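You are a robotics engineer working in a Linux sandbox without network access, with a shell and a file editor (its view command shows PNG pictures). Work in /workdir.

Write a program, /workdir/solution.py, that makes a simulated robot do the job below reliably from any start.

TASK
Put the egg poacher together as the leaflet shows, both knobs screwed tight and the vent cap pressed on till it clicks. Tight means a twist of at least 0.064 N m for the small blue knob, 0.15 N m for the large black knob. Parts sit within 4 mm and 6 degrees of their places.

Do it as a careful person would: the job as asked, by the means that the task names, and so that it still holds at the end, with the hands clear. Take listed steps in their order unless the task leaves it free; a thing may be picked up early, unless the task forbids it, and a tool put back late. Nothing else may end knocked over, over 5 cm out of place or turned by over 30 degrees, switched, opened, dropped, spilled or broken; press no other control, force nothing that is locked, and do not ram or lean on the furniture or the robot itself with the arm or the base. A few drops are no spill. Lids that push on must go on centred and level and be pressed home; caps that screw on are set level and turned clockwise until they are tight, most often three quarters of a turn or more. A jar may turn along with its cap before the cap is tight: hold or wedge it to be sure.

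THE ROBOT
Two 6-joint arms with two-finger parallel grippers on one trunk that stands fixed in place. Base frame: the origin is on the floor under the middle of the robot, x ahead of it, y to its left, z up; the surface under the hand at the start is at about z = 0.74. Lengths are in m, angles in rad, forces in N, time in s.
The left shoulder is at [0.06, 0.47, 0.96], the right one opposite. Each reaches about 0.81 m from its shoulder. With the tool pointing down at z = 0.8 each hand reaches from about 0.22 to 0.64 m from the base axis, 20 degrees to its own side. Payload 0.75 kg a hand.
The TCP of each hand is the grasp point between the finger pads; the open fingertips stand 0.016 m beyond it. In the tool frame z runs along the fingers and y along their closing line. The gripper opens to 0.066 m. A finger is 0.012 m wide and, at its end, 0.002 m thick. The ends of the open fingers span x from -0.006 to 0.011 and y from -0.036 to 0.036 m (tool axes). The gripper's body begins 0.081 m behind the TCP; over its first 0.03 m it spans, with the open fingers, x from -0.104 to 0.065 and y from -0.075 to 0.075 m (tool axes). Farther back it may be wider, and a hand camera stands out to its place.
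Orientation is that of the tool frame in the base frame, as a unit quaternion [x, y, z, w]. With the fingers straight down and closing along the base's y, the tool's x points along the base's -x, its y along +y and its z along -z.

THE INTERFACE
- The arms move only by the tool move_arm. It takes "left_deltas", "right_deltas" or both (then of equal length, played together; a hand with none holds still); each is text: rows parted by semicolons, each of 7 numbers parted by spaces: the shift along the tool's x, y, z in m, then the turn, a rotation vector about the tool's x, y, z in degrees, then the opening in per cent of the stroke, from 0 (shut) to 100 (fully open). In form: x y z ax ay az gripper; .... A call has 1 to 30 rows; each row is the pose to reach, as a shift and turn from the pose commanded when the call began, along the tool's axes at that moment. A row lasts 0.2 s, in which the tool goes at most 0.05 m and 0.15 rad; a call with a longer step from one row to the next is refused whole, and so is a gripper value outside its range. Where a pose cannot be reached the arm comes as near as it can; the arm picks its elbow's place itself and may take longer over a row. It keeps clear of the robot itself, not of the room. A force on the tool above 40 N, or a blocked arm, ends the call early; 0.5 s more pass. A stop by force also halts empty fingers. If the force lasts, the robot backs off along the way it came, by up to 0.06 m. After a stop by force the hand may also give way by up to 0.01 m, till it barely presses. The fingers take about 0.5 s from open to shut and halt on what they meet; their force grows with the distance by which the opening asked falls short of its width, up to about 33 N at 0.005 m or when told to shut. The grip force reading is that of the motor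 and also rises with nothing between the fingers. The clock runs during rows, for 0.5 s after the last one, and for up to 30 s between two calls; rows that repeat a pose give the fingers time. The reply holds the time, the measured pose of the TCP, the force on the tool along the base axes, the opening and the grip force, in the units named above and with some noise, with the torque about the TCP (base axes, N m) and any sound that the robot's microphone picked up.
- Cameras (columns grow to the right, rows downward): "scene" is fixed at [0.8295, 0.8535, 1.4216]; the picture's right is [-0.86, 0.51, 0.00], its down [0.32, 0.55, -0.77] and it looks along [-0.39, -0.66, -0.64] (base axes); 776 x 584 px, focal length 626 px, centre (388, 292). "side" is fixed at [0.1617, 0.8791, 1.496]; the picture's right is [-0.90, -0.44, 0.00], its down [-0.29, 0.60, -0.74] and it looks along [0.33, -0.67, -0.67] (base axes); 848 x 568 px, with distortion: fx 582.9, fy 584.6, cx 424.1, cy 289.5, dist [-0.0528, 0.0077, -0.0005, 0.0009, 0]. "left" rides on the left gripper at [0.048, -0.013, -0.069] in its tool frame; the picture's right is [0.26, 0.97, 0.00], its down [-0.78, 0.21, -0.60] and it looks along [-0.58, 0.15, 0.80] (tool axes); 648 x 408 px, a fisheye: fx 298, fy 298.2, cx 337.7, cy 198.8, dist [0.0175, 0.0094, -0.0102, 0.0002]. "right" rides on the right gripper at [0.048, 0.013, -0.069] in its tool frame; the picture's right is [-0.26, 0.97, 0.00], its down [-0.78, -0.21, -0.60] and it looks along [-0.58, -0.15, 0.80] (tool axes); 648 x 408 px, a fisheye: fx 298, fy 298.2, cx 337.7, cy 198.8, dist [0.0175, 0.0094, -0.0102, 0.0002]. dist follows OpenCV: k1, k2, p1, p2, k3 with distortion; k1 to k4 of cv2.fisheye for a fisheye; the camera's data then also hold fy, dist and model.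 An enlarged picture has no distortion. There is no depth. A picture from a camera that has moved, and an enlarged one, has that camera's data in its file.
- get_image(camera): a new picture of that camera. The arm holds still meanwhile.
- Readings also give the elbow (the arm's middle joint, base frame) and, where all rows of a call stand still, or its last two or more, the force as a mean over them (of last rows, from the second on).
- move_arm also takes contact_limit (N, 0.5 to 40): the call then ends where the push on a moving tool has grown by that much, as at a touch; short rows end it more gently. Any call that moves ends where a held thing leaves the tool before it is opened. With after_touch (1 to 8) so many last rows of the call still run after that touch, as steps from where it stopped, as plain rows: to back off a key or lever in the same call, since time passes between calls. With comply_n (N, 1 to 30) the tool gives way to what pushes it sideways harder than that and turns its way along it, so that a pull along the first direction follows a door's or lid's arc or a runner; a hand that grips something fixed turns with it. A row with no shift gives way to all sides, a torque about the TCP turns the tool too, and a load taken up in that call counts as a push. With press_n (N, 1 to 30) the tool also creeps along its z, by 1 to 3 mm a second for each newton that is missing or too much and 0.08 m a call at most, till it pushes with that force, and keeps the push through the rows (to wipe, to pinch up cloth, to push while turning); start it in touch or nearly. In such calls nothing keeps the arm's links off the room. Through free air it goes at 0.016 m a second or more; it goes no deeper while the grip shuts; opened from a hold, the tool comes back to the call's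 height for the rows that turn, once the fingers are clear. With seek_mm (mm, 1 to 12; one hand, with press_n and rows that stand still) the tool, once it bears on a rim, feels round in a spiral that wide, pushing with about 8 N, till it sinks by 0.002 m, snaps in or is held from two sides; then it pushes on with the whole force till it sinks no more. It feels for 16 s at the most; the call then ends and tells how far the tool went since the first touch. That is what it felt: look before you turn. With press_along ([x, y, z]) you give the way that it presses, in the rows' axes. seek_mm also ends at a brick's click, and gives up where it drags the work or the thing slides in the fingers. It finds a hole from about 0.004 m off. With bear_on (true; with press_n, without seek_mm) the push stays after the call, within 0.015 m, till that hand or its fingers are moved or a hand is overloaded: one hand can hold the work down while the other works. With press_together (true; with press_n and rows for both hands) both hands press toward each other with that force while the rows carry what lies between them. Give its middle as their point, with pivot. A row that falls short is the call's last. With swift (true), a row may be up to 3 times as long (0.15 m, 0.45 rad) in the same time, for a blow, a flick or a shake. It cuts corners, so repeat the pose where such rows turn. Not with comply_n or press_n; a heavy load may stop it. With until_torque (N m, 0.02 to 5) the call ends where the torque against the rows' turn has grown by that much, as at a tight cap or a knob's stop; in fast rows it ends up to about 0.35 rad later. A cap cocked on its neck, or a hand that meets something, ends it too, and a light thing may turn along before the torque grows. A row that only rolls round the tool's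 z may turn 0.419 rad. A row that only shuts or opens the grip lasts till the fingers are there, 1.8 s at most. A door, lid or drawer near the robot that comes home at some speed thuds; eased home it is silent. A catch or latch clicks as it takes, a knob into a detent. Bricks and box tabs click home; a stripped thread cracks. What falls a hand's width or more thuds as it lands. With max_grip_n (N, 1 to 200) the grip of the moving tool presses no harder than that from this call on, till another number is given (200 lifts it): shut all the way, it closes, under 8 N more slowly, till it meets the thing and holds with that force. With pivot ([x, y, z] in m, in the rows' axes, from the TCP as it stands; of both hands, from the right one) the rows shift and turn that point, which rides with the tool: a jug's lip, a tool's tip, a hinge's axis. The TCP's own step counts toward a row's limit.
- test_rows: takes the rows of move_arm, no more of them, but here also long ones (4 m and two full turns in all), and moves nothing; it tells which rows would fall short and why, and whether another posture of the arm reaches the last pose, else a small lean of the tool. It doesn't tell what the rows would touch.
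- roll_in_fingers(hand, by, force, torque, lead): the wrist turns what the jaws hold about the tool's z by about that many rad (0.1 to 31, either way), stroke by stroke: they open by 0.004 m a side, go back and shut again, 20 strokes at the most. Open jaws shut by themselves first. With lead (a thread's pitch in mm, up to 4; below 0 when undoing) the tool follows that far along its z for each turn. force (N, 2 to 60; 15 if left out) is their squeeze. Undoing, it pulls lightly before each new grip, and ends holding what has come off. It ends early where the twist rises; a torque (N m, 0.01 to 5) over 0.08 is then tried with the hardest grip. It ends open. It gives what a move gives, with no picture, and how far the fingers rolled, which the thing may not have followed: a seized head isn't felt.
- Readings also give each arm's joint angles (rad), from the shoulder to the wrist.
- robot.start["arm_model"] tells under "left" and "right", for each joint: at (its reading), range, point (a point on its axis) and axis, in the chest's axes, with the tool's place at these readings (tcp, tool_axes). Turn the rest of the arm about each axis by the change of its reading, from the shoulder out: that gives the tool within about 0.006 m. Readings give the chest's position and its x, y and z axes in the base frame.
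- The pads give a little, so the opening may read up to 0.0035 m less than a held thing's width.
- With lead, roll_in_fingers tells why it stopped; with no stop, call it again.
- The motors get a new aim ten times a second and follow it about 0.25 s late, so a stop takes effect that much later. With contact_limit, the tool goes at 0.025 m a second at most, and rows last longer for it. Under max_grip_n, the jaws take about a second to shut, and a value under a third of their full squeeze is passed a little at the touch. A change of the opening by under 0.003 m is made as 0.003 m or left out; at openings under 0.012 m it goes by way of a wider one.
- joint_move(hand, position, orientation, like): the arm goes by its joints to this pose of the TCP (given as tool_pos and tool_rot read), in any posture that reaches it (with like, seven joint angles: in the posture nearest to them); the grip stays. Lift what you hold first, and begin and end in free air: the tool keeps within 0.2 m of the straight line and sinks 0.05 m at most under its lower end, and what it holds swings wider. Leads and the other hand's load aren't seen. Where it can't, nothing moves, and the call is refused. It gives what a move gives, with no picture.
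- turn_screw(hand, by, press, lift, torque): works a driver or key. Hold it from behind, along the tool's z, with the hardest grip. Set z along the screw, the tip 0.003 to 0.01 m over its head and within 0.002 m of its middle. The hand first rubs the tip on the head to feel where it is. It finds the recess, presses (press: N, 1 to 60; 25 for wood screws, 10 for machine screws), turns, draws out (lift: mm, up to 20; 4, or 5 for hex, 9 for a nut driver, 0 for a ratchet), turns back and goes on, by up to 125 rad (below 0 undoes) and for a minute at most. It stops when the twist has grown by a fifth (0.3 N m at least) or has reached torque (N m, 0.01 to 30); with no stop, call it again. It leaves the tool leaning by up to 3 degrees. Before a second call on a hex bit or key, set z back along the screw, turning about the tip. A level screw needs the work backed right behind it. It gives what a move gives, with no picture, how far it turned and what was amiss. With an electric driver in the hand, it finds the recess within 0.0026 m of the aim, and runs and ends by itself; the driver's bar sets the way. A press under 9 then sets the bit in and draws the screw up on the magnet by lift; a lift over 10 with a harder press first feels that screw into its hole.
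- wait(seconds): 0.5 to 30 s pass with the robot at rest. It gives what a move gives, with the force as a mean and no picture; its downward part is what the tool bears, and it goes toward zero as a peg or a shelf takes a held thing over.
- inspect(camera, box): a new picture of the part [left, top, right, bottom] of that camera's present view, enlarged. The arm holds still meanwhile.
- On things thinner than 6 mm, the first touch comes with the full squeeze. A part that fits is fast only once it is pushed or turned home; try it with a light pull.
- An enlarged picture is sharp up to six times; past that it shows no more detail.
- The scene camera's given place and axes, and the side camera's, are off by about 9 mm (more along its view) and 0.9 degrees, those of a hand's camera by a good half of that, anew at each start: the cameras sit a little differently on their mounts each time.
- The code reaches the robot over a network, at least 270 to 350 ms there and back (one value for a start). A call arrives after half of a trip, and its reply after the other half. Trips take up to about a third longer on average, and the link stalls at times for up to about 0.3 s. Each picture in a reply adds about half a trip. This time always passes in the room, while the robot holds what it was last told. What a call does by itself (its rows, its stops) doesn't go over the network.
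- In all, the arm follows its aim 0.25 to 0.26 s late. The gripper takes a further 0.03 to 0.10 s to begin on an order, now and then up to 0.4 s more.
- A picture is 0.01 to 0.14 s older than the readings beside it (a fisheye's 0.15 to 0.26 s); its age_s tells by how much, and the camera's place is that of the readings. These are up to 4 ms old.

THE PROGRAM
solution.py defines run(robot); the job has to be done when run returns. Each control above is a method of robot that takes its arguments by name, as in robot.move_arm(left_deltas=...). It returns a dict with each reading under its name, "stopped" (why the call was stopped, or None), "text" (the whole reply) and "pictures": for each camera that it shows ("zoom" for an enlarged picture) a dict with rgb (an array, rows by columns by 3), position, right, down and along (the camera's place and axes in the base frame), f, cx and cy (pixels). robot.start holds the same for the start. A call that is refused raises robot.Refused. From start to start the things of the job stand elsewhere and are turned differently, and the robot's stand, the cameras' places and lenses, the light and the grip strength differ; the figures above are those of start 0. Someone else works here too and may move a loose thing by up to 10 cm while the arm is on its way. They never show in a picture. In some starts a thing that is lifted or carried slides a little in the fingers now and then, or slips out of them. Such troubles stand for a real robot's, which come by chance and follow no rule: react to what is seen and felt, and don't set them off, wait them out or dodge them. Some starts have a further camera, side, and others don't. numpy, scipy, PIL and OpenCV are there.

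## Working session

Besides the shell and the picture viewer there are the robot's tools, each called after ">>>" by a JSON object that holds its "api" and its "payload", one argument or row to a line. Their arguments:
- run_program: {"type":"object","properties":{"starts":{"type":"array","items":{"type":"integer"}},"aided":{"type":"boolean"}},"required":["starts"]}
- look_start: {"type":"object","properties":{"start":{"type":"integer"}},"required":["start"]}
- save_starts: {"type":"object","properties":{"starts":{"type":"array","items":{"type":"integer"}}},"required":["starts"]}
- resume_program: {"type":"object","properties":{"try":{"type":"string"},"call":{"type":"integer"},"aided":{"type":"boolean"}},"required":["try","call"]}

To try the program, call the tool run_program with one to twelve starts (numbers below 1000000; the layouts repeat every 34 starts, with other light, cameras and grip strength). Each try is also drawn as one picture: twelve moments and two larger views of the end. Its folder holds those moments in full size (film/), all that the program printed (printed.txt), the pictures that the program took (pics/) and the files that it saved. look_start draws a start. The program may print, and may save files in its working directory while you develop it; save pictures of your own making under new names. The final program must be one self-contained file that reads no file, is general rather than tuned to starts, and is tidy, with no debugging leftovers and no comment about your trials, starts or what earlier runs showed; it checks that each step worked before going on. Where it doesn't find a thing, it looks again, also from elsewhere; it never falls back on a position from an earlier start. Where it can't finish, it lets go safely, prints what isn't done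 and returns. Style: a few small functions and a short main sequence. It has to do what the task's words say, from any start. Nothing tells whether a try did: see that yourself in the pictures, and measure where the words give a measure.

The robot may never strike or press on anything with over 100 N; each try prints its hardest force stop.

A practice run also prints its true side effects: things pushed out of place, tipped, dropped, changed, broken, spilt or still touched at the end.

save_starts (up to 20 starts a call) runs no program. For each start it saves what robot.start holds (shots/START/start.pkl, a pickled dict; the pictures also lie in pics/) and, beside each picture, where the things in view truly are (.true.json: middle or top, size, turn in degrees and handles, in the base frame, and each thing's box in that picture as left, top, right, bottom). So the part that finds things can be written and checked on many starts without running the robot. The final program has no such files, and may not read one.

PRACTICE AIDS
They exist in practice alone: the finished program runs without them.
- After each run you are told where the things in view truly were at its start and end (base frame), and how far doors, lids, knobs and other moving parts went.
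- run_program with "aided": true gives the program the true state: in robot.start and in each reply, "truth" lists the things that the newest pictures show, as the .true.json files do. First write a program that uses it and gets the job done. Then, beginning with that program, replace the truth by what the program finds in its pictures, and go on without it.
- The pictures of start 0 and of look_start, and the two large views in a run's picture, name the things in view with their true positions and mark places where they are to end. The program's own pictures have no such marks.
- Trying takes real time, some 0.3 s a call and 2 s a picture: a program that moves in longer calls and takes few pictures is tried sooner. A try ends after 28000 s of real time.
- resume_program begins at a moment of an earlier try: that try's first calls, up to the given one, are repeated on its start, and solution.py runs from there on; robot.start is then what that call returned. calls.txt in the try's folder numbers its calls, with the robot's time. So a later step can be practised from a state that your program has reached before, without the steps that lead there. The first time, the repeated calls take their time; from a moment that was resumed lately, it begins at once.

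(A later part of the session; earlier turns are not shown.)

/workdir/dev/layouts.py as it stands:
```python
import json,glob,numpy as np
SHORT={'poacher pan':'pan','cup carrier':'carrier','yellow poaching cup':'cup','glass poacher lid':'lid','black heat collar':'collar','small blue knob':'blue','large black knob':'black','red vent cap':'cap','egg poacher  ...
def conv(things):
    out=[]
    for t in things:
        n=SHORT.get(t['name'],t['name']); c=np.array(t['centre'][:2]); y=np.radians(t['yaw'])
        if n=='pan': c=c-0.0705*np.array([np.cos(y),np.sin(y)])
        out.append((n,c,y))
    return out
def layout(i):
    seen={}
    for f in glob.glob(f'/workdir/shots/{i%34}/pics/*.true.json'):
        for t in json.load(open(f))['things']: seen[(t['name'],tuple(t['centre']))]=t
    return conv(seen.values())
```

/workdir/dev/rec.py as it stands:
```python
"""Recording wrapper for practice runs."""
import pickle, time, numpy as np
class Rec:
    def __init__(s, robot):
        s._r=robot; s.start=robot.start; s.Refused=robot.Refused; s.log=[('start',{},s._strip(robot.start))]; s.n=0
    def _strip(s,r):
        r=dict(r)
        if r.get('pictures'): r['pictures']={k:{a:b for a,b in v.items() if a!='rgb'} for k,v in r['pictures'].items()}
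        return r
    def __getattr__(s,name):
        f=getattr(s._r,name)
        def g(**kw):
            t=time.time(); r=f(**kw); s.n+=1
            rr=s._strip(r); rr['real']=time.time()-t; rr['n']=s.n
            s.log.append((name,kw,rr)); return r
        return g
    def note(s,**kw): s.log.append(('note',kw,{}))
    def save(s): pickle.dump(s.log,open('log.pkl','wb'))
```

```bash
cd /workdir; sed -n 328,350p src/d_bench.py; cat dev/build.sh; cat /tmp/l.sh
```

```text
    thing.votes = 0.0
    if tilt > max(3 * MM / part.radius, 3 * DEG):
        thing.pose = frame(found[:3, 3], tilted(bearing(found[:, 2]), tilt))
        if part is CUP:
            thing.pose = thing.pose @ upright((0, 0), 0, elected(sum(tab_votes(view.within(thing.pose), 0) for view in views)))
    return True


def lies_flat(bench, thing):
    """Whether a thing can only stand on the table, as the pan does and any large part that is clear of it."""
    return thing.part is PAN or (thing.part in LARGE and norm(thing.xy - bench[PAN].xy) > 0.2)


def examine(bench, thing, place, least):
    """Look for a loose thing from three sides near a place; False if it isn't there."""
    thing.moved_to(*place)
    arm = min(bench.arms, key=lambda arm: norm(thing.xy - arm.shoulder[:2]))
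    views, seen = [], False
    for turn in (0, 70, -70):
        views.append(look_at(bench, arm, thing, turn))
        if thing.part in SMALL or lies_flat(bench, thing):
            seen |= sight(bench, arm, thing, views[-1], 0.13)
    if lies_flat(bench, thing):
#!/bin/bash
# build.sh [tail files...] -> dev/core.py (library only) and solution.py (library + tails)
cd /workdir; cat src/[a-f]_*.py > dev/core.py
if [ $# -gt 0 ]; then cat dev/core.py "$@" > solution.py; fi
# l.sh run from to [width] [exclude]
sed 's/  */ /g; s/\[ /[/g' /workdir/runs/$1/log.txt | awk -F'[][]' -v a=$2 -v b=$3 '$2>=a && $2<=b' | grep -v "checkpoint\|${5:-XXXX}" | cut -c1-${4:-165}
```

```bash
cd /workdir; cat src/b_vision.py
```

```text
# ---------------------------------------------------------------- vision

YAWS = np.arange(0, 360, 3) * DEG


class View:
    """A hand-camera picture with its colours scaled so that the table is white."""

    def __init__(self, picture, white):
        self.lens = picture
        self.rgb = cv2.GaussianBlur(picture["rgb"].astype(np.float32), (0, 0), 0.8) / white
        self.free = (cv2.blur(picture["rgb"], (5, 5)).max(2) > 8).astype(np.uint8)
        self.free = cv2.erode(self.free, np.ones((7, 7)), borderValue=0)
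        self.camera = np.eye(4)
        self.spread = np.zeros((6, 6))

    def pixels(self, points):
        lens, ray = self.lens, apply(inverse(self.camera), points)
        off_axis = np.hypot(ray[..., 0], ray[..., 1]) + 1e-12
        angle = np.minimum(np.arctan2(off_axis, ray[..., 2]), 1.5)
        scale = angle * np.polyval([*lens["dist"][::-1], 1], angle ** 2) / off_axis
        return ray[..., :2] * scale[..., None] * [lens["f"], lens["fy"]] + [lens["cx"] - 0.5, lens["cy"] - 0.5]

    def within(self, pose):
        """The same view for points that are given in the frame of this pose."""
        view = copy(self)
        view.camera = inverse(pose) @ self.camera
        return view

    def sample(self, pixels, image=None):
        image = self.rgb if image is None else image
        return cv2.remap(image, pixels.astype(np.float32), None, cv2.INTER_LINEAR)

    def colours(self, points):
        """The colours at a table of points, and which of them show."""
        pixels = self.pixels(points)
        return self.sample(pixels), self.sample(pixels, self.free)

    def hide_part(self, part, pose):
        around = heading(np.arange(0, 360, 15) * DEG)
        rings = (*part.rings, (part.rings[-1][0], part.height))
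        self.hide(apply(pose, np.vstack([r * around + z * UP for r, z in rings]) * MM))

    def hide(self, points, margin=5):
        """Ignore the part of the picture that the hull of these points covers."""
        hull = cv2.convexHull(self.pixels(points).round().astype(np.int32))
        cv2.fillConvexPoly(self.free, hull, 0)
        cv2.polylines(self.free, [hull], True, 0, 2 * margin)


def circle_edges(rings, colour, eye, count, centre=(0, 0), hole=False):
    """Points, tangents and colours of the silhouette of stacked rings; the part lies to their left."""
    rings, centre = np.array(rings) * MM, np.r_[centre, 0] * MM
    out = heading(np.linspace(0, 2 * np.pi, count, endpoint=False))
    scale = eye[2] / (eye[2] - rings[:, 1])
    support = (rings[:, 0] + (out @ (centre - eye))[:, None]) * scale
    ring = rings[support.argmin(1) if hole else support.argmax(1)]
    points = centre + out * ring[:, :1] + UP * ring[:, 1:]
    return points, np.cross(UP, out) * (-1 if hole else 1), np.tile(colour, (count, 1))


def hull_edges(rings, colour, eye, count):
    """The same for stacked rings that are seen from the side or from below."""
    points = np.vstack([r * heading(YAWS[::2]) + z * UP for r, z in rings]) * MM
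    back, across = eye / norm(eye), np.linalg.svd(eye[None])[2][1]
    flat = (points - eye) @ np.c_[across, np.cross(back, across)] / ((eye - points) @ back)[:, None]
    corners = ConvexHull(flat).vertices
    corners = np.r_[corners, corners[0]]
    length = np.r_[0, np.cumsum(norm(np.diff(flat[corners], axis=0)))]
    border = np.transpose([np.interp(np.linspace(0, length[-1], 2 * count + 1), length, axis) for axis in points[corners].T])
    tangents = np.diff(border[::2], axis=0)
    return border[1::2], tangents / norm(tangents)[:, None], np.tile(colour, (count, 1))


def outline(part, view, pose, rings=True, details=True):
    """A part's edges as this view sees them, in the part's frame; the details off its axis need its true yaw."""
    eye = apply(inverse(pose), view.camera[:3, 3])
    colour = DARK if part.colour is BLACK and pose[2, 3] > TABLE + 0.04 else part.colour
    sideways = part in (CUP, *TIPPY) and eye[2] < 0.5 * norm(eye)
    edges = [(hull_edges if sideways else circle_edges)(part.rings, colour, eye, 120 if part in LARGE else 48)] * rings
    for x, y, r, low, high, colour in part.holes + part.discs:
        if (details or x == y == 0) and not sideways:
            edges.append(circle_edges(((r, low), (r, high)), colour, eye, 28, (x, y), bool(part.holes)))
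    return [np.vstack(column) for column in zip(*edges)]


def edge_profiles(view, edges, pose, reach, grain=1.0):
    """Contrast across each edge point at offsets up to `reach` grains of so many px, and the offsets' Jacobian."""
    points, tangents = apply(pose, edges[0]), edges[1] @ pose[:3, :3].T
    at = view.pixels(points)
    along = view.pixels(points + 1e-5 * tangents) - at
    along /= norm(along)[:, None] + 1e-12
    normal = along[:, ::-1] * [-1, 1]
    slope = np.stack([((view.pixels(points + 1e-5 * axis) - at) * normal).sum(1) for axis in np.eye(3)], 1) / 1e-5
    jacobian = np.hstack([slope, np.cross(points - pose[:3, 3], slope)]) / grain
    line = at[:, None] + grain * np.arange(-reach - 1.5, reach + 1.6, 0.5)[:, None] * normal[:, None]
    rgb = np.mean([view.sample(line + grain * side * along[:, None]) for side in (-1.5, 0, 1.5)], 0)
    step = rgb[:, :-6] - rgb[:, 6:]
    contrast = (np.dstack([step, norm(step)]) * edges[2][:, None]).sum(2)
    free = view.sample(line, view.free)[:, 3:-3] > 0
    return contrast * free, jacobian, free[:, 2 * reach]


def search_twist(contrast, jacobian, start, spread, rng):
    """The twist within the prior that puts the most edge points on a contrast."""
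    reach = contrast.shape[1] // 2
    evidence = np.clip(contrast / 0.2, 0, 1)
    weight, rows = np.linalg.inv(spread), np.arange(len(jacobian))
    scatter = np.linalg.inv(weight + jacobian.T @ jacobian / len(rows) * (4 / reach) ** 2)
    best = np.zeros(6)
    for blur in reach * np.array([0.2, 0.14, 0.1, 0.07, 0.05, 0.03, 0.02]):
        table = gaussian_filter1d(maximum_filter1d(evidence, int(blur) + 1), blur / 2 + 0.5)
        table[:, [0, -1]] = 0
        trials = best + rng.standard_normal((600, 6)) @ np.linalg.cholesky(scatter).T
        column = np.clip(np.rint(2 * trials @ jacobian.T) + reach, 0, 2 * reach).astype(int)
        score = table[rows, column].sum(1) - ((trials + start) @ weight * (trials + start)).sum(1) / 2
        elite = trials[np.argsort(score)[-20:]]
        best, scatter = elite[-8:].mean(0), np.cov(elite.T) + 0.15 * scatter
    return best


@dataclass
class Fit:
    """Where a part was seen, how surely, and the share of its outline that showed and matched."""
    pose: np.ndarray
    spread: np.ndarray
    shown: float
    match: float
    distance: float

    @property
    def xy(self):
        return self.pose[:2, 3]

    @property
    def yaw(self):
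        return bearing(self.pose[:, 0])

    @property
    def quality(self):
        return self.match ** 2 * self.shown * 0.25 / max(self.distance, 0.25)


def fit_edges(view, model, guess, spread, reach, rough=0.0):
    """Fit model(pose) -> edges, which are true within `rough`, to the picture from a guess with this covariance."""
    pose, rng = guess, np.random.default_rng(0)
    grain = max(1, rough * view.lens["f"] / norm(guess[:3, 3] - view.camera[:3, 3]))
    reach = max(4, int(reach / grain))
    while reach > 3:
        contrast, jacobian, _ = edge_profiles(view, model(pose), pose, reach, grain)
        pose = nudged(pose, search_twist(contrast, jacobian, twist_between(guess, pose), spread, rng))
        reach //= 3
    weight, offsets = np.linalg.inv(spread), np.arange(-3, 3.1, 0.5)
    for softness in (1.5, 1.0, 0.7, 0.6):
        contrast, jacobian, shown = edge_profiles(view, model(pose), pose, 3, grain)
        peak = contrast[:, 1:-1].argmax(1) + 1
        before, top, after = (contrast[np.arange(len(peak)), peak + k] for k in (-1, 0, 1))
        miss = offsets[peak] + (after - before) / (4 * (2 * top - before - after) + 1e-9)
        found = (top > 0.05) & (top >= after) & (top >= before) & (before * after > 0)
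        miss = np.where(found, miss, 0)
        trust = found * np.clip(top / 0.15, 0, 1) / (1 + (miss / softness) ** 2) ** 2
        normal = jacobian.T * trust @ jacobian + weight
        pull = jacobian.T @ (trust * miss) - weight @ twist_between(guess, pose)
        pose = nudged(pose, np.linalg.solve(normal, pull))
    match = (trust * shown).sum() / (shown.sum() + 1e-9)
    return Fit(pose, np.linalg.inv(normal), shown.mean(), match, norm(pose[:3, 3] - view.camera[:3, 3]))


def fit_part(view, part, guess, slack, details=True, doubt=0):
    """Fit a part that lies within about `slack` of the guess, as high and as tilted but for a covariance of doubt."""
    shift = shift_matrix(guess[:3, 3] - view.camera[:3, 3])
    spread = shift @ view.spread @ shift.T + np.diag([slack, slack, MM, 0.004, 0.004, 0.1]) ** 2 + doubt
    blur = 2.5 * np.sqrt(slack ** 2 + spread[2, 2] / 2) * view.lens["f"] / norm(guess[:3, 3] - view.camera[:3, 3])
    return fit_edges(view, lambda pose: outline(part, view, pose, True, details), guess, spread, min(blur, 30), part.rough * MM)


def likeness(part, rgb):
    """How much each colour looks like the part (0 to 1)."""
    red, green, blue = np.moveaxis(np.log(rgb + 0.03), -1, 0)
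    warmth, tint, light = red - blue, green - (red + blue) / 2, rgb.mean(-1)
    metal = ((warmth + 0.02) / 0.08, (0.02 - tint) / 0.015)
    black = ((0.85 - light) / 0.3 + np.maximum(warmth, 0) / 0.2, (0.8 - abs(warmth)) / 0.3)
    tests = {
        PAN: metal, CARRIER: metal, COLLAR: black, BLACK_KNOB: black,
        CUP: ((green - blue) / 0.5, (warmth - 0.3) / 0.5),
        CAP: ((red - green - 0.1) / 0.5, -tint / 0.15),
        BLUE_KNOB: ((-warmth - 0.2) / 0.25, (light - 0.15) / 0.1),
        LID: ((tint + 0.012) / 0.02, (0.17 - abs(warmth - 0.18)) / 0.04)}
    return np.clip(np.minimum(*tests[part]), 0, 1)


def candidates(view, part, box, height):
    """Places in the box that a ring of the part's contrast surrounds."""
    cell = min(part.radius / 4, 4 * MM)
    span = int(1.5 * part.radius / cell)
    axes = [np.arange(low - span * cell, high + (span + 1) * cell, cell) for low, high in box.T]
    grid = np.stack(np.broadcast_arrays(*np.ix_(*axes), height + part.waist), -1)
    pixels = view.pixels(grid)
    level = view.rgb @ np.float32(METAL[:3]) * 4 if part in LARGE else likeness(part, view.rgb)
    slope = np.array(np.gradient(cv2.GaussianBlur(view.sample(pixels, level), (0, 0), 0.8)))
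    slope *= cv2.erode(view.sample(pixels, view.free), np.ones((3, 3))) / (np.hypot(*slope) + 0.12)
    offset = np.mgrid[-span:span + 1, -span:span + 1] * cell
    ring = np.exp(-((np.hypot(*offset) - part.radius) / (1.4 * cell)) ** 2)
    score = sum(cv2.filter2D(slope[k], -1, -offset[k] / part.radius * ring / ring.sum()) for k in (0, 1))
    score, grid = score[span:-span, span:-span], grid[span:-span, span:-span]
    peaks = (score == cv2.dilate(score, np.ones((span, span)))) & (score > 0.12) & (norm(grid - view.camera[:3, 3]) < 0.6)
    return grid[peaks][np.argsort(-score[peaks])][:part.count + 2, :2]


def filling(view, part, pose):
    """How well the colours inside the outline suit the part."""
    shares = (0.2, 0.93) if part is CARRIER else (0.5, 0.7)
    points = np.multiply.outer(shares, heading(np.arange(0, 360, 15) * DEG)) * part.radius + UP * part.waist
    rgb, free = view.colours(apply(pose, points))
    return (likeness(part, rgb) * free).sum() / (free.sum() + 1)


def spun(points):
    """The points at each of the trial yaws."""
    return np.array([points @ rot(-yaw * UP) for yaw in YAWS])


def detail_votes(view, part, origin):
    """For each yaw, how well the part's holes or discs lie on contrasts."""
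    points, tangents, colours = outline(part, view, frame(origin), rings=False)
    edges = np.vstack(spun(points)), np.vstack(spun(tangents)), np.tile(colours, (len(YAWS), 1))
    contrast, _, shown = edge_profiles(view, edges, frame(origin), 2)
    evidence = np.where(shown, np.clip(contrast.max(1) / 0.2, 0, 1) - 0.3, 0).reshape(len(YAWS), -1)
    return (evidence - np.median(evidence, 0)).mean(1) * 2


def handle_votes(view, origin):
    """For each yaw, how much the picture shows a grey bar, less blue than its sides, where the pan's handle would be."""
    axis = origin + spun(np.array([[x, 0, 40] for x in range(130, 240, 8)]) * MM)
    across = np.cross(heading(YAWS)[:, None], view.camera[:3, 3] - axis)
    across /= norm(across)[..., None]
    rgb, free = map(np.array, zip(*(view.colours(axis + offset * MM * across) for offset in (-5, 5, -19, 19))))
    blueness = np.log(rgb + 0.05) @ [-0.9, 0.3, 0.7]
    ridge = np.clip((blueness[2:] - blueness[:2]).min(0) / 0.08, -0.5, 1) - 0.25
    votes = (np.where(likeness(CUP, rgb[:2]).max(0) < 0.2, ridge, -0.5) * free.min(0)).mean(1)
    return maximum_filter1d(votes, 3, mode="wrap").clip(-0.1)


def tab_votes(view, origin):
    """For each yaw, how well the picture suits a cup's tab there: steps at its sides, yellow beyond the flange."""
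    eye = view.camera[:3, 3] - origin
    if eye[2] < 0.06:
        return np.zeros(len(YAWS))

    def on_flange(spots):
        local = spun(np.array(spots) * MM)
        return eye + (local - eye) * (eye[2] - 29 * MM) / (eye[2] - local[..., 2:])

    profile = [(31.5, z) for z in range(30, 47, 4)] + [(30.5, 48), (32.5, 48)]
    sides = on_flange([[x, y, z] for y in (-9, 9) for x, z in profile])
    turn = max(norm(eye) / 6.3, 0.048) * UP
    (one, one_free), (other, other_free) = (view.colours(origin + sides @ rot(side * turn)) for side in (-1, 1))
    steps = np.clip(norm(one - other) / (0.075 * norm(one + other) + 0.02), 0, 1) - 0.25
    face = on_flange([[31.5, y, z] for y in np.arange(-7.5, 8, 2.5) for z in (39, 44, 48)])
    rgb, free = view.colours(origin + face)
    yellow = (norm(face[..., :2]) > 36.5 * MM) * (likeness(CUP, rgb) - 0.5)
    return (steps * one_free * other_free).mean(1) + (yellow * free).mean(1)


def vent_votes(view, origin):
    """For each yaw, how well the picture suits the lid's vent there: an even disc unlike the glass and its stub."""
    middle = origin + spun(np.array([[56, 0, 48.5]]) * MM)
    around = heading(np.arange(0, 360, 22.5) * DEG)
    stub = np.vstack([1.5 * around[::4] + z * UP for z in (1, 4, 7)])
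    disc, disc_free = view.colours(middle + 7.5 * MM * around)
    own = np.median(disc, 1, keepdims=True)

    def unlike(spots, usual):
        rgb, free = view.colours(middle + spots * MM)
        difference = norm((rgb - own) @ np.array([[0.2, -1.5, 1.2], [0.2, 3, 0], [0.2, -1.5, -1.2]]))
        return ((np.clip(difference / 0.15, 0, 1) - usual) * free).mean(1)

    glassy = np.clip(np.log(own[:, 0] + 0.03) @ [-0.5, 1, -0.5] / 0.03, -0.3, 1)
    votes = unlike(12.5 * around, 0.5) - unlike(7.5 * around, 0.2) + 0.6 * unlike(stub, 0.5) - (1 + glassy) / 2
    return maximum_filter1d((votes + detail_votes(view, LID, origin)) * disc_free.mean(1), 3, mode="wrap").clip(-0.1)


def yaw_votes(view, part, origin):
    if part is CARRIER:
        return detail_votes(view, part, origin)
    return {CUP: tab_votes, LID: vent_votes, PAN: handle_votes}[part](view, origin)


def elected(votes):
    """The yaw that the votes point to."""
    smooth = gaussian_filter1d(votes, 1.5, mode="wrap")
    near = abs(wrap(YAWS - YAWS[smooth.argmax()])) < 20 * DEG
    floor = 0.6 * smooth.max() + 0.4 * smooth[near].min()
    return bearing(near * np.maximum(smooth - floor, 0) @ heading(YAWS))


def end_vote(view, part, pose):
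    """How well the end that faces the camera suits the pose (-1 to 1): the foot has a bore, the top has none."""
    eye = apply(inverse(pose), view.camera[:3, 3])
    points = np.multiply.outer((1.5, 6.3), heading(YAWS[::10])) + UP * (part.height if eye[2] > 0 else 0)
    inner, outer = view.colours(apply(pose, points * MM))[0].mean((1, 2)) + 0.02
    return np.clip(abs(np.log(outer / inner)) / 0.15 - 1, -1, 1) * np.clip(-3 * eye[2] / norm(eye), -1, 1)


def lid_vote(view, pose):
    """How well the inside of a rim suits the lid rather than the pan: it is all tinted and has a boss."""
    boss = edge_profiles(view, outline(LID, view, pose, False, False), pose, 2)[0].max(1)
    points = np.multiply.outer((26, 47, 68, 83), heading(YAWS[::3])) + 30 * UP
    rgb, free = view.colours(apply(pose, points * MM))
    clear = (np.log(rgb + 0.03) @ [-0.5, 1, -0.5] < -0.016) * free
    return 4 * np.clip(boss / 0.2, 0, 1).mean() - 1.5 - 5 * clear.sum() / (free.sum() + 1)


def fit_views(views, part, pose, doubt):
    """Fit a part to several views in turn; returns its pose and how well that suits them."""
    merit, shown, slack = 0, 0, 5 * MM
    for view in views:
        fit = fit_part(view, part, pose, slack, False, doubt)
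        pose, doubt, slack = fit.pose, fit.spread, MM / 2
        vote = end_vote(view, part, pose) if part in TIPPY else lid_vote(view, pose) if part is LID else 0
        merit += fit.match * fit.shown * (1 + 0.4 * vote)
        shown += fit.shown
    return pose, merit / max(shown, 2)


def find(view, part, box=AREA, height=TABLE, bare=True):
    """Well-matching fits of the part standing inside the box, best first. A bare part shows its own colour."""
    fits = []
    for xy in candidates(view, part, box, height):
        if bare and filling(view, part, upright(xy, height)) < 0.2:
            continue
        fit = fit_part(view, part, upright(xy, height), 8 * MM if part in LARGE else 4 * MM, False)
        if part in (CARRIER, LID):
            yaw = elected(yaw_votes(view, part, fit.pose[:3, 3]))
            fit = fit_part(view, part, upright(fit.xy, height, yaw), 3 * MM)
        fresh = all(norm(fit.xy - other.xy) > part.radius for other in fits)
        if fresh and fit.match > 0.25 and fit.shown > 0.45 and (not bare or filling(view, part, fit.pose) + fit.match / 3 > 0.45):
            fits.append(fit)
    return sorted(fits, key=lambda fit: -fit.match)


def find_large(view):
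    """The pan, carrier and lid as far as this view shows them clearly."""
    found = {}
    fits = [(part, fit) for part in LARGE for fit in find(view, part)[:1] if fit.match > 0.4]
    for part, fit in sorted(fits, key=lambda pair: -pair[1].match):
        if all(norm(fit.xy - other.xy) > 0.16 for other in found.values()):
            found[part] = fit
    return found


def bare_table(view, points):
    """Which of these points show the table's own colour."""
    rgb, free = view.colours(points)
    red, green, blue = np.moveaxis(np.log(rgb + 0.03), -1, 0)
    return (abs(red - blue + 0.04) < 0.15) & (abs(green - (red + blue) / 2) < 0.04) & (green > -0.7) & (free > 0)


def credit(view, part, fit):
    """How much a fit counts, by its outline, its colours and the bare table round it."""
    around = np.r_[fit.xy, TABLE] + np.multiply.outer(part.radius + np.array([0.008, 0.018]), heading(YAWS[::5]))
    return fit.quality * filling(view, part, fit.pose) * (0.1 + bare_table(view, around).mean())


def finger_corners(opening, side, length):
    """A finger's cross-section at this distance behind its tip, in the tool frame."""
    tip = np.array([[-1.4, 0, 15.8], [8.4, 0, 15.8], [8.4, 1.9, 15.8], [-1.4, 1.9, 15.8]]) * MM
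    taper = np.array([[-0.35, 0.093, -1], [0.2, 0.093, -1], [0.203, 0.425, -1], [-0.2, 0.425, -1]])
    return (tip + length * taper + [0, opening / 2, 0]) * [1, side, 1]


def finger_edges(opening):
    """The fingers' silhouette as the hand camera sees it."""
    points, tangents = [], []
    for side in (-1, 1):
        tip, root = finger_corners(opening, side, 0), finger_corners(opening, side, 0.03)
        for start, end, count in ((root[0], tip[0], 14), (tip[0], tip[1], 8), (tip[2], root[2], 14)):
            points.append(np.linspace(start, end, count + 4)[2:-2])
            tangents.append(np.tile(side * (start - end) / norm(end - start), (count, 1)))
    return np.vstack(points), np.vstack(tangents), np.tile(DARK, (len(np.vstack(points)), 1))
```

```bash
cd /workdir; ls -t /tmp/cy*.py; for f in $(ls -t /tmp/cy*.py | head -2); do echo "== $f"; cat $f; done; ls runs | sed 's/_start.*//' | uniq -c | tail -12; cat dev/lite.py; cat dev/harness.py | head -120
```

```text
/tmp/cy3.py
/tmp/cy2.py
/tmp/cy.py
== /tmp/cy3.py
import pickle,glob,sys,numpy as np,re,collections
wrap=lambda a:(a+180)%360-180
S=collections.defaultdict(list)
for run in sorted(glob.glob('/workdir/runs/02[1-6]_*')):
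    try: L=pickle.load(open(run+'/log.pkl','rb')); txt=open(run+'/log.txt').read()
    except Exception as e: continue
    st=re.search(r'\[(\d+)\] OFFERED black',txt); en=re.search(r'\[(\d+)\] PICKED \w+ vent',txt)
    if not st: continue
    row=[]; pax=None; prev=''
    for name,k,r in L:
        if name=='move_arm' and r.get('truth') and int(st[1])<r['n']<(int(en[1]) if en else 1e9):
            T=r['truth']; T=T['things'] if isinstance(T,dict) else T
            lid=[t for t in T if 'lid' in t['name']]; pan=[t for t in T if t['name']=='poacher pan']
            if not lid or not pan: continue
            rows=np.array([x.split() for x in next(v for kk,v in k.items() if 'deltas' in kk).split(';')],float)
            kind='STOP' if r['stopped'] else 'turn' if 'until_torque' in k else 'stir' if len(rows)==30 else ('shut' if rows[0,6]==0 else 'open') if len(rows)==1 else 'bear%d'%len(rows) if rows[0,6]==0 else 'move'
            ax=np.array(pan[0]['centre'][:2])-.0705*np.array([np.cos(np.radians(pan[0]['yaw'])),np.sin(np.radians(pan[0]['yaw']))])
            o=np.hypot(*(lid[0]['centre'][:2]-ax))*1000; mv=0 if pax is None else np.hypot(*(ax-pax))*1000; pax=ax
            S[prev+'>'+kind].append((lid[0]['tilt'],o,mv)); prev=kind
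            if lid[0]['tilt']>=1: row.append('%d:%s:t%d,o%.0f'%(r['n'],kind,lid[0]['tilt'],o))
    if row: print(run[14:],*row[:12])
for k,v in sorted(S.items()):
    v=np.array(v)
    if len(v)>8: print(k,len(v),'tilt>=1 %.2f >=2 %.2f'%((v[:,0]>=1).mean(),(v[:,0]>=2).mean()),'off %.1f'%v[:,1].mean(),'pan move mean %.1f max %.0f'%(v[:,2].mean(),v[:,2].max()))
== /tmp/cy2.py
import pickle,glob,sys,numpy as np,re
wrap=lambda a:(a+180)%360-180
for run in sorted(glob.glob('/workdir/runs/02[2-6]_*')):
    try: L=pickle.load(open(run+'/log.pkl','rb')); txt=open(run+'/log.txt').read()
    except Exception as e: continue
    st=re.search(r'\[(\d+)\] INSTALLED cup',txt)
    if not st: continue
    lines={}
    for l in txt.split('\n'):
        m=re.match(r'\[(\d+)\] +(.*)',l)
        if m: lines.setdefault(int(m[1]),m[2])
    inst=[(int(m[1]),m[2]) for m in re.finditer(r'\[(\d+)\] INSTALLED (\w+)',txt)]
    prev=None
    for name,k,r in L:
        if isinstance(r,dict) and r.get('truth') and r.get('n',0)>int(st[1]):
            T=r['truth']; T=T['things'] if isinstance(T,dict) else T
            car=[t for t in T if 'carrier' in t['name']]; lid=[t for t in T if 'lid' in t['name']]; pan=[t for t in T if t['name']=='poacher pan']
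            if not car or not pan: continue
            car=car[0]; c=np.array(car['centre'][:2]); row={}
            for t in T:
                if 'poaching cup' in t['name'] and abs(t['centre'][2]-.787)<.003 and np.hypot(*(t['centre'][:2]-c))<.07:
                    a=np.degrees(np.arctan2(*(np.array(t['centre'][:2])-c)[::-1])); h=car['yaw']+45+90*round((a-car['yaw']-45)/90); row[round(wrap(h-pan[0]['yaw']+.1)/45)]=int(wrap(t['yaw']-h))
            ax=np.array(pan[0]['centre'][:2])-.0705*np.array([np.cos(np.radians(pan[0]['yaw'])),np.sin(np.radians(pan[0]['yaw']))])
            if prev:
                d={k:(prev[k],row[k]) for k in row if k in prev and abs(row[k]-prev[k])>=3}
                if d:
                    n=r['n']; last=[w for m,w in inst if m<n][-1]
                    print(run[14:],n,'after',last,d,'lid off',lid and ((lid[0]['centre'][:2]-ax)*1000).round(),lid and lid[0]['tilt'],'pan moved',((ax-pax)*1000).round(),'|',re.sub(' +',' ',lines.get(n,''))[:90])
            prev={**(prev or {}),**row}; pax=ax
     12 018
     10 019
     12 020
     12 021
     12 022
      1 023
      1 024
     12 025
     12 026
     12 027
      1 028
     12 029


# ---------------------------------------------------------------- recorder
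import pickle, sys, traceback
class Rec:
    def __init__(s, robot):
        s._r = robot; s.start = robot.start; s.Refused = robot.Refused; s.log = [('start', {}, s._strip(robot.start))]; s.n = 0
    def _strip(s, r):
        r = dict(r)
        if r.get('pictures'): r['pictures'] = {k: {a: b for a, b in v.items() if a != 'rgb'} for k, v in r['pictures'].items()}
        return r
    def __getattr__(s, name):
        f = getattr(s._r, name)
        def g(**kw):
            r = f(**kw); s.n += 1
            rr = s._strip(r); rr['n'] = s.n; s.log.append((name, kw, rr))
            if name == 'get_image': cv2.imwrite(f'i{s.n:04d}.png', r['pictures'][kw['camera']]['rgb'][:, :, ::-1])
            return r
        return g
_run = run
def run(robot):
    robot = Rec(robot)
    try: _run(robot)
    finally: pickle.dump(robot.log, open('log.pkl', 'wb'))


# ---------------------------------------------------------------- dev harness
import sys, pickle, traceback, time
sys.path.insert(0, '/workdir/dev')
from rec import Rec
from layouts import conv, layout, SHORT as LONG
np.set_printoptions(precision=1, suppress=True, linewidth=200)
SHORT = dict(pan=PAN, carrier=CARRIER, lid=LID, cup=CUP, collar=COLLAR, blue=BLUE_KNOB, black=BLACK_KNOB, cap=CAP)
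_look = Arm.look
def look_and_save(self):
    view = _look(self)
    n = self.robot.n
    cv2.imwrite(f'i{n:04d}.png', view.lens['rgb'][:, :, ::-1])
    self.robot.note(view=n, arm=self.name, q=view.q, opening=view.opening, error=self.error.copy(), spread=self.error_spread.copy(), mount=self.mount, white=self.white)
    return view
Arm.look = look_and_save
def say(robot, *a): print(f'[{robot.n}]', *a, flush=True)
def dump(bench, name):
    arms = [{k: (v and bench.things.index(v) if k == 'load' else v) for k, v in a.__dict__.items() if k not in ('robot', 'reading')} for a in bench.arms]
    things = [{**t.__dict__, 'part': t.part.name} for t in bench.things]
    n = bench.left.robot.n
    pickle.dump(dict(arms=arms, things=things, busy=bench.busy and bench.busy.name, n=n, places=getattr(bench, 'places', None), room=getattr(bench, 'room', None), reserved=bench.reserved), open(f'state_{name}.pkl', 'wb'))
    log('checkpoint', name)
def restore(robot, name):
    import glob
    S = [(pickle.load(open(f, 'rb')), f) for f in sorted(glob.glob(f'/workdir/runs/*/state_{name}.pkl'), reverse=True)]
    s, f = min(S, key=lambda s: round(sum(abs(a['q'] - np.array(robot.start[a['name'] + '_joint angles'])[JOINTS]).sum() for a in s[0]['arms']), 3))
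    print('restored', f, s['n']); bench = Bench.__new__(Bench); arms = []
    reply = robot.wait(seconds=0.5); robot.n = s['n'] + 1
    for d in s['arms']:
        a = Arm.__new__(Arm); a.__dict__.update(d); a.robot = robot; a.reading = reply; arms.append(a)
    bench.left, bench.right = bench.arms = tuple(arms); parts = {p.name: p for p in (*SHORT.values(), VENT)}
    bench.things = [Thing(**{k: v for k, v in {**t, 'part': parts[t['part']]}.items() if k in Thing.__dataclass_fields__}) for t in s['things']]
    bench.busy = {a.name: a for a in arms}.get(s['busy']); bench.witness = None
    bench.places, bench.room, bench.reserved = s.get('places'), s.get('room'), s.get('reserved')
    for a in arms: a.load = None if a.load is None else bench.things[a.load]
    G.bench = bench
    return bench
def true_things(robot):
    t = robot.start['truth']; t = t['things'] if isinstance(t, dict) else t
    return [Thing(SHORT[n], upright(c, TABLE, y)) for n, c, y in conv(t) if n in SHORT]
def guarded(robot, main):
    G.robot = robot = Rec(robot)
    try: main(robot)
    except Exception: traceback.print_exc(file=sys.stdout)
    finally: robot.save()
def tr(robot, reply=None):
    """short truth from a fresh look"""
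    t = (reply or robot.get_image(camera='scene')).get('truth'); t = t['things'] if isinstance(t, dict) else t
    return t
def brief(things, *names):
    return ' | '.join(f"{t['name'].split()[-1]} {np.array(t['centre']) * 1000} y{t['yaw']} t{t['tilt']}" for t in things if any(n in t['name'] for n in names))
def force(arm): return np.array(arm.reading.get(arm.name + '_mean force', arm.read('force')))
class G: robot = None; bench = None; quiet = False
NAME = {v: k for k, v in SHORT.items()}
HALF = dict(pan=31, carrier=11.25, lid=31, cup=24.5, collar=4, blue=10.5, black=14.5, cap=8.5)
def truth_now():
    out = {}
    for _, _, r in G.robot.log[::-1][:60]:
        for t in r.get('truth') or []:
            if LONG.get(t['name']) in SHORT and (LONG[t['name']] not in out or out[LONG[t['name']]][0] is r): out.setdefault(LONG[t['name']], [r]).append(t)
    return {k: v[1:] for k, v in out.items()}
NAME[VENT] = 'vent'
def true_of(part, xy):
    if part is VENT:
        t = true_of(LID, xy); return t and (t[0] + 56 * heading(np.radians(t[1])), t[1], t[2])
    ts = truth_now().get(NAME[part])
    if not ts: return None
    t = min(ts, key=lambda t: norm(conv([t])[0][1] - xy)); n, c, y = conv([t])[0]
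    return np.r_[c * 1000, t['centre'][2] * 1000 - 740 - HALF[n]], t['yaw'], t['tilt']
def vs_truth(part, pose):
    t = true_of(part, pose[:2, 3])
    if t is None: return ''
    o = f"err {(pose[:3, 3] - TABLE * UP) * 1000 - t[0]}"
    if part.period: o += ' yaw %.0f' % np.degrees(wrap(bearing(pose[:, 0]) - t[1] * DEG, part.period))
    return o + (f' TILT {t[2]}' if t[2] > 1 else '')
def vs_seat(part, xy):
    base, radius, height, _ = SEATS[part]; t, b = true_of(part, xy), true_of(base, xy)
    if t is None or b is None: return ''
    turns = [b[1] + 45 + 90 * k for k in range(4)] if part is CUP else [b[1]]
    turn = min(turns, key=lambda a: norm(t[0] - b[0] - radius * heading(np.radians(a))))
    o = f"TRUE off seat {t[0] - b[0] - radius * heading(np.radians(turn)) - height * UP} tilt {t[2]}"
    return o + (' yaw %.0f' % np.degrees(wrap((t[1] - turn) * DEG, part.period)) if part.period else '')
def extra(arm):
    return ' '.join(l for l in arm.reading['text'].split('\n') if not l.startswith(('left_', 'right_', 'time_s', 'chest', 'truth', 'left joints', 'right joints', 'stops so')))[:330]
def log(*a):
    with open('log.txt', 'a') as f: print(f'[{G.robot.n}]', *a, file=f)
    if str(a[0]).startswith(('TROUBLE', 'GAVE', 'DONE', 'CRASH')): print(f'[{G.robot.n}]', *a, flush=True)
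def wrapped(name, after, owner=None):
    f = getattr(owner, name) if owner else globals()[name]
    def g(*a, **k):
        r = f(*a, **k)
        try: after(r, *a, **k)
        except Exception: traceback.print_exc(file=sys.stdout)
        return r
    setattr(owner, name, g) if owner else globals().__setitem__(name, g)
G.fits = []
def remember(r, *a, **k): G.fit = r; G.fits = G.fits[-5:] + [r]
wrapped('fit_edges', remember)
_update = Thing.update
def update(self, view, fit): G.used = fit; _update(self, view, fit)
Thing.update = update
_examine = examine
def examine(bench, thing, *a):
    G.robot.note(examine=bench.things.index(thing), things=[(t.part.name, t.pose.copy(), t.level, t.fitted) for t in bench.things]); return _examine(bench, thing, *a)
def after_sight(ok, bench, arm, thing, view, slack, least=0):
    f = G.used if ok else G.fit
    log(' sight', arm.name[0], thing.part.name, 'slack %.0f' % (slack * 1000), ok, 'm %.2f s %.2f' % (f.match, f.shown), vs_truth(thing.part, thing.pose), 'votes %.2f' % np.max(thing.votes) if thing.part.period else '')
wrapped('sight', after_sight)
_measure = measure_load
def measure_load(arm, view):
    before = arm.held; G.robot.note(load=arm.load.part.name, held=arm.held); G.fits = []; r = _measure(arm, view)
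    if not G.fits: G.fits = [fit_part(view, LID, arm.tool @ arm.held, MM)]
    f = G.fits[0]
    log(' load', arm.name[0], arm.load.part.name, 'open %.1f' % (1000 * arm.read('opening')), 'm', '/'.join('%.2f' % f.match for f in G.fits), 's %.2f' % f.shown, 'change', twist_between(before, inverse(arm.tool) @ f.pose if arm.load.part is LID else arm.held) * [1000, 1000, 1000, 57, 57, 57], vs_truth(arm.load.part, arm.tool @ arm.held)); return r
wrapped('pick', lambda arm, bench, thing, choose: log('PICKED', arm.name, thing.part.name, 'lean %.0f' % np.degrees(np.arccos(min(1, -arm.tool[2, 2])))))
def after_offer(seat, bench, arm):
    log('OFFERED', arm.load.part.name, 'believed', (arm.tool @ arm.held - seat)[:3, 3] * 1000, vs_seat(arm.load.part, seat[:2, 3])); G.seat = seat; G.part = arm.load.part
wrapped('offer', after_offer)
```

```bash
cd /workdir; export OMP_NUM_THREADS=1; python3 /tmp/cy3.py; python3 /tmp/cy2.py
```

```text
021_start144 542:stir:t1,o3
021_start164 514:stir:t1,o2
021_start165 572:stir:t1,o4
022_start170 518:stir:t1,o0
022_start175 588:stir:t1,o2 589:bear2:t1,o1
022_start181 570:stir:t1,o3
022_start193 558:bear4:t1,o2 559:bear4:t1,o2 560:bear2:t1,o2
022_start202 622:stir:t1,o2
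026_start245 602:bear4:t2,o3 603:bear4:t2,o3 604:bear2:t2,o3 605:stir:t2,o2 606:bear2:t2,o2 607:bear4:t2,o3 608:turn:t2,o4 609:bear2:t2,o4 610:bear3:t2,o4 612:bear3:t2,o3 614:bear3:t2,o3 615:bear2:t2,o3
>bear4 22 tilt>=1 0.09 >=2 0.05 off 1.4 pan move mean 0.0 max 0
STOP>bear2 56 tilt>=1 0.00 >=2 0.00 off 1.3 pan move mean 0.0 max 0
bear2>bear2 11 tilt>=1 0.00 >=2 0.00 off 1.4 pan move mean 0.0 max 0
bear2>bear3 14 tilt>=1 0.07 >=2 0.07 off 1.8 pan move mean 0.0 max 0
bear2>bear4 22 tilt>=1 0.05 >=2 0.05 off 1.3 pan move mean 0.0 max 0
bear2>open 227 tilt>=1 0.00 >=2 0.00 off 1.4 pan move mean 0.0 max 1
bear2>stir 37 tilt>=1 0.24 >=2 0.03 off 1.6 pan move mean 0.2 max 2
bear3>bear2 14 tilt>=1 0.07 >=2 0.07 off 1.6 pan move mean 0.0 max 0
bear3>bear3 28 tilt>=1 0.07 >=2 0.07 off 1.6 pan move mean 0.0 max 1
bear4>STOP 21 tilt>=1 0.00 >=2 0.00 off 1.2 pan move mean 0.3 max 1
bear4>bear2 22 tilt>=1 0.09 >=2 0.05 off 1.3 pan move mean 0.1 max 1
bear4>bear4 32 tilt>=1 0.06 >=2 0.03 off 1.3 pan move mean 0.2 max 2
bear4>turn 149 tilt>=1 0.01 >=2 0.01 off 1.4 pan move mean 0.1 max 3
bear6>STOP 35 tilt>=1 0.00 >=2 0.00 off 1.3 pan move mean 0.1 max 1
move>move 612 tilt>=1 0.00 >=2 0.00 off 1.5 pan move mean 0.0 max 0
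move>shut 224 tilt>=1 0.00 >=2 0.00 off 1.3 pan move mean 0.5 max 7
open>move 227 tilt>=1 0.00 >=2 0.00 off 1.4 pan move mean 0.0 max 0
shut>bear2 22 tilt>=1 0.00 >=2 0.00 off 1.0 pan move mean 0.0 max 0
shut>bear3 19 tilt>=1 0.00 >=2 0.00 off 1.5 pan move mean 0.0 max 0
shut>bear4 148 tilt>=1 0.00 >=2 0.00 off 1.3 pan move mean 0.0 max 0
shut>bear6 35 tilt>=1 0.00 >=2 0.00 off 1.4 pan move mean 0.0 max 0
stir>bear2 37 tilt>=1 0.05 >=2 0.03 off 1.4 pan move mean 0.0 max 1
turn>bear2 149 tilt>=1 0.01 >=2 0.01 off 1.4 pan move mean 0.0 max 0
022_start171 476 after cup {3: (-1, 6)} lid off [-0.  2.] 3 pan moved [0. 0.] | 
022_start202 497 after lid {-3: (-1, -14)} lid off [1. 0.] 0 pan moved [ 2. -0.] | stir 0.004 bel [ 0.5 -0.8 -1.5] TRUE off seat [0. 0. 0.] tilt 0 F [ 9. 16. 13.] op 47.4
025_start206 558 after cup {1: (3, 0)} lid off [ 176. -303.] 0 pan moved [0. 0.] | 
026_start245 608 after collar {3: (0, 4)} lid off [-1. -3.] 2 pan moved [-2. -1.] | turned 325 {'until_torque': 0.1} free q6 162 lag 13 Tz 0.01 Fz 15 op 34.2 knob -133 base -
026_start247 400 after cup {1: (0, 3)} lid off [-2. -1.] 0 pan moved [0. 1.] | 
026_start264 373 after cup {1: (1, 7), -3: (1, -2)} lid off [ 101. -308.] 0 pan moved [ 0. -1.] | stir 0.006 bel [ 0. -2.1 3.6] TRUE off seat [0.6 0.4 1.2] tilt 0 yaw -2 F [ 0. -4. 6.] op 
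```

```bash
cd /workdir; grep -n "INSTALLED\|PICKED\|FASTEN\|TROUBLE" runs/029_start356/log.txt | cut -c1-120 | tail -14
```

```text
201:[360] INSTALLED cup  t 738
208:[371] PICKED left cup lean 40
219:[392] PICKED left cup lean 1
234:[412] INSTALLED cup  t 824
243:[428] PICKED right lid lean 1
253:[442] INSTALLED lid  t 876
260:[454] PICKED right collar lean 1
275:[477] INSTALLED collar  t 942
282:[489] PICKED right black knob lean 0
307:[516] INSTALLED black knob  t 1022
340:[575] FASTENED 
347:[588] PICKED right vent cap lean 31
358:[612] PICKED right vent cap lean 1
380:[633] INSTALLED vent cap  t 1300
```

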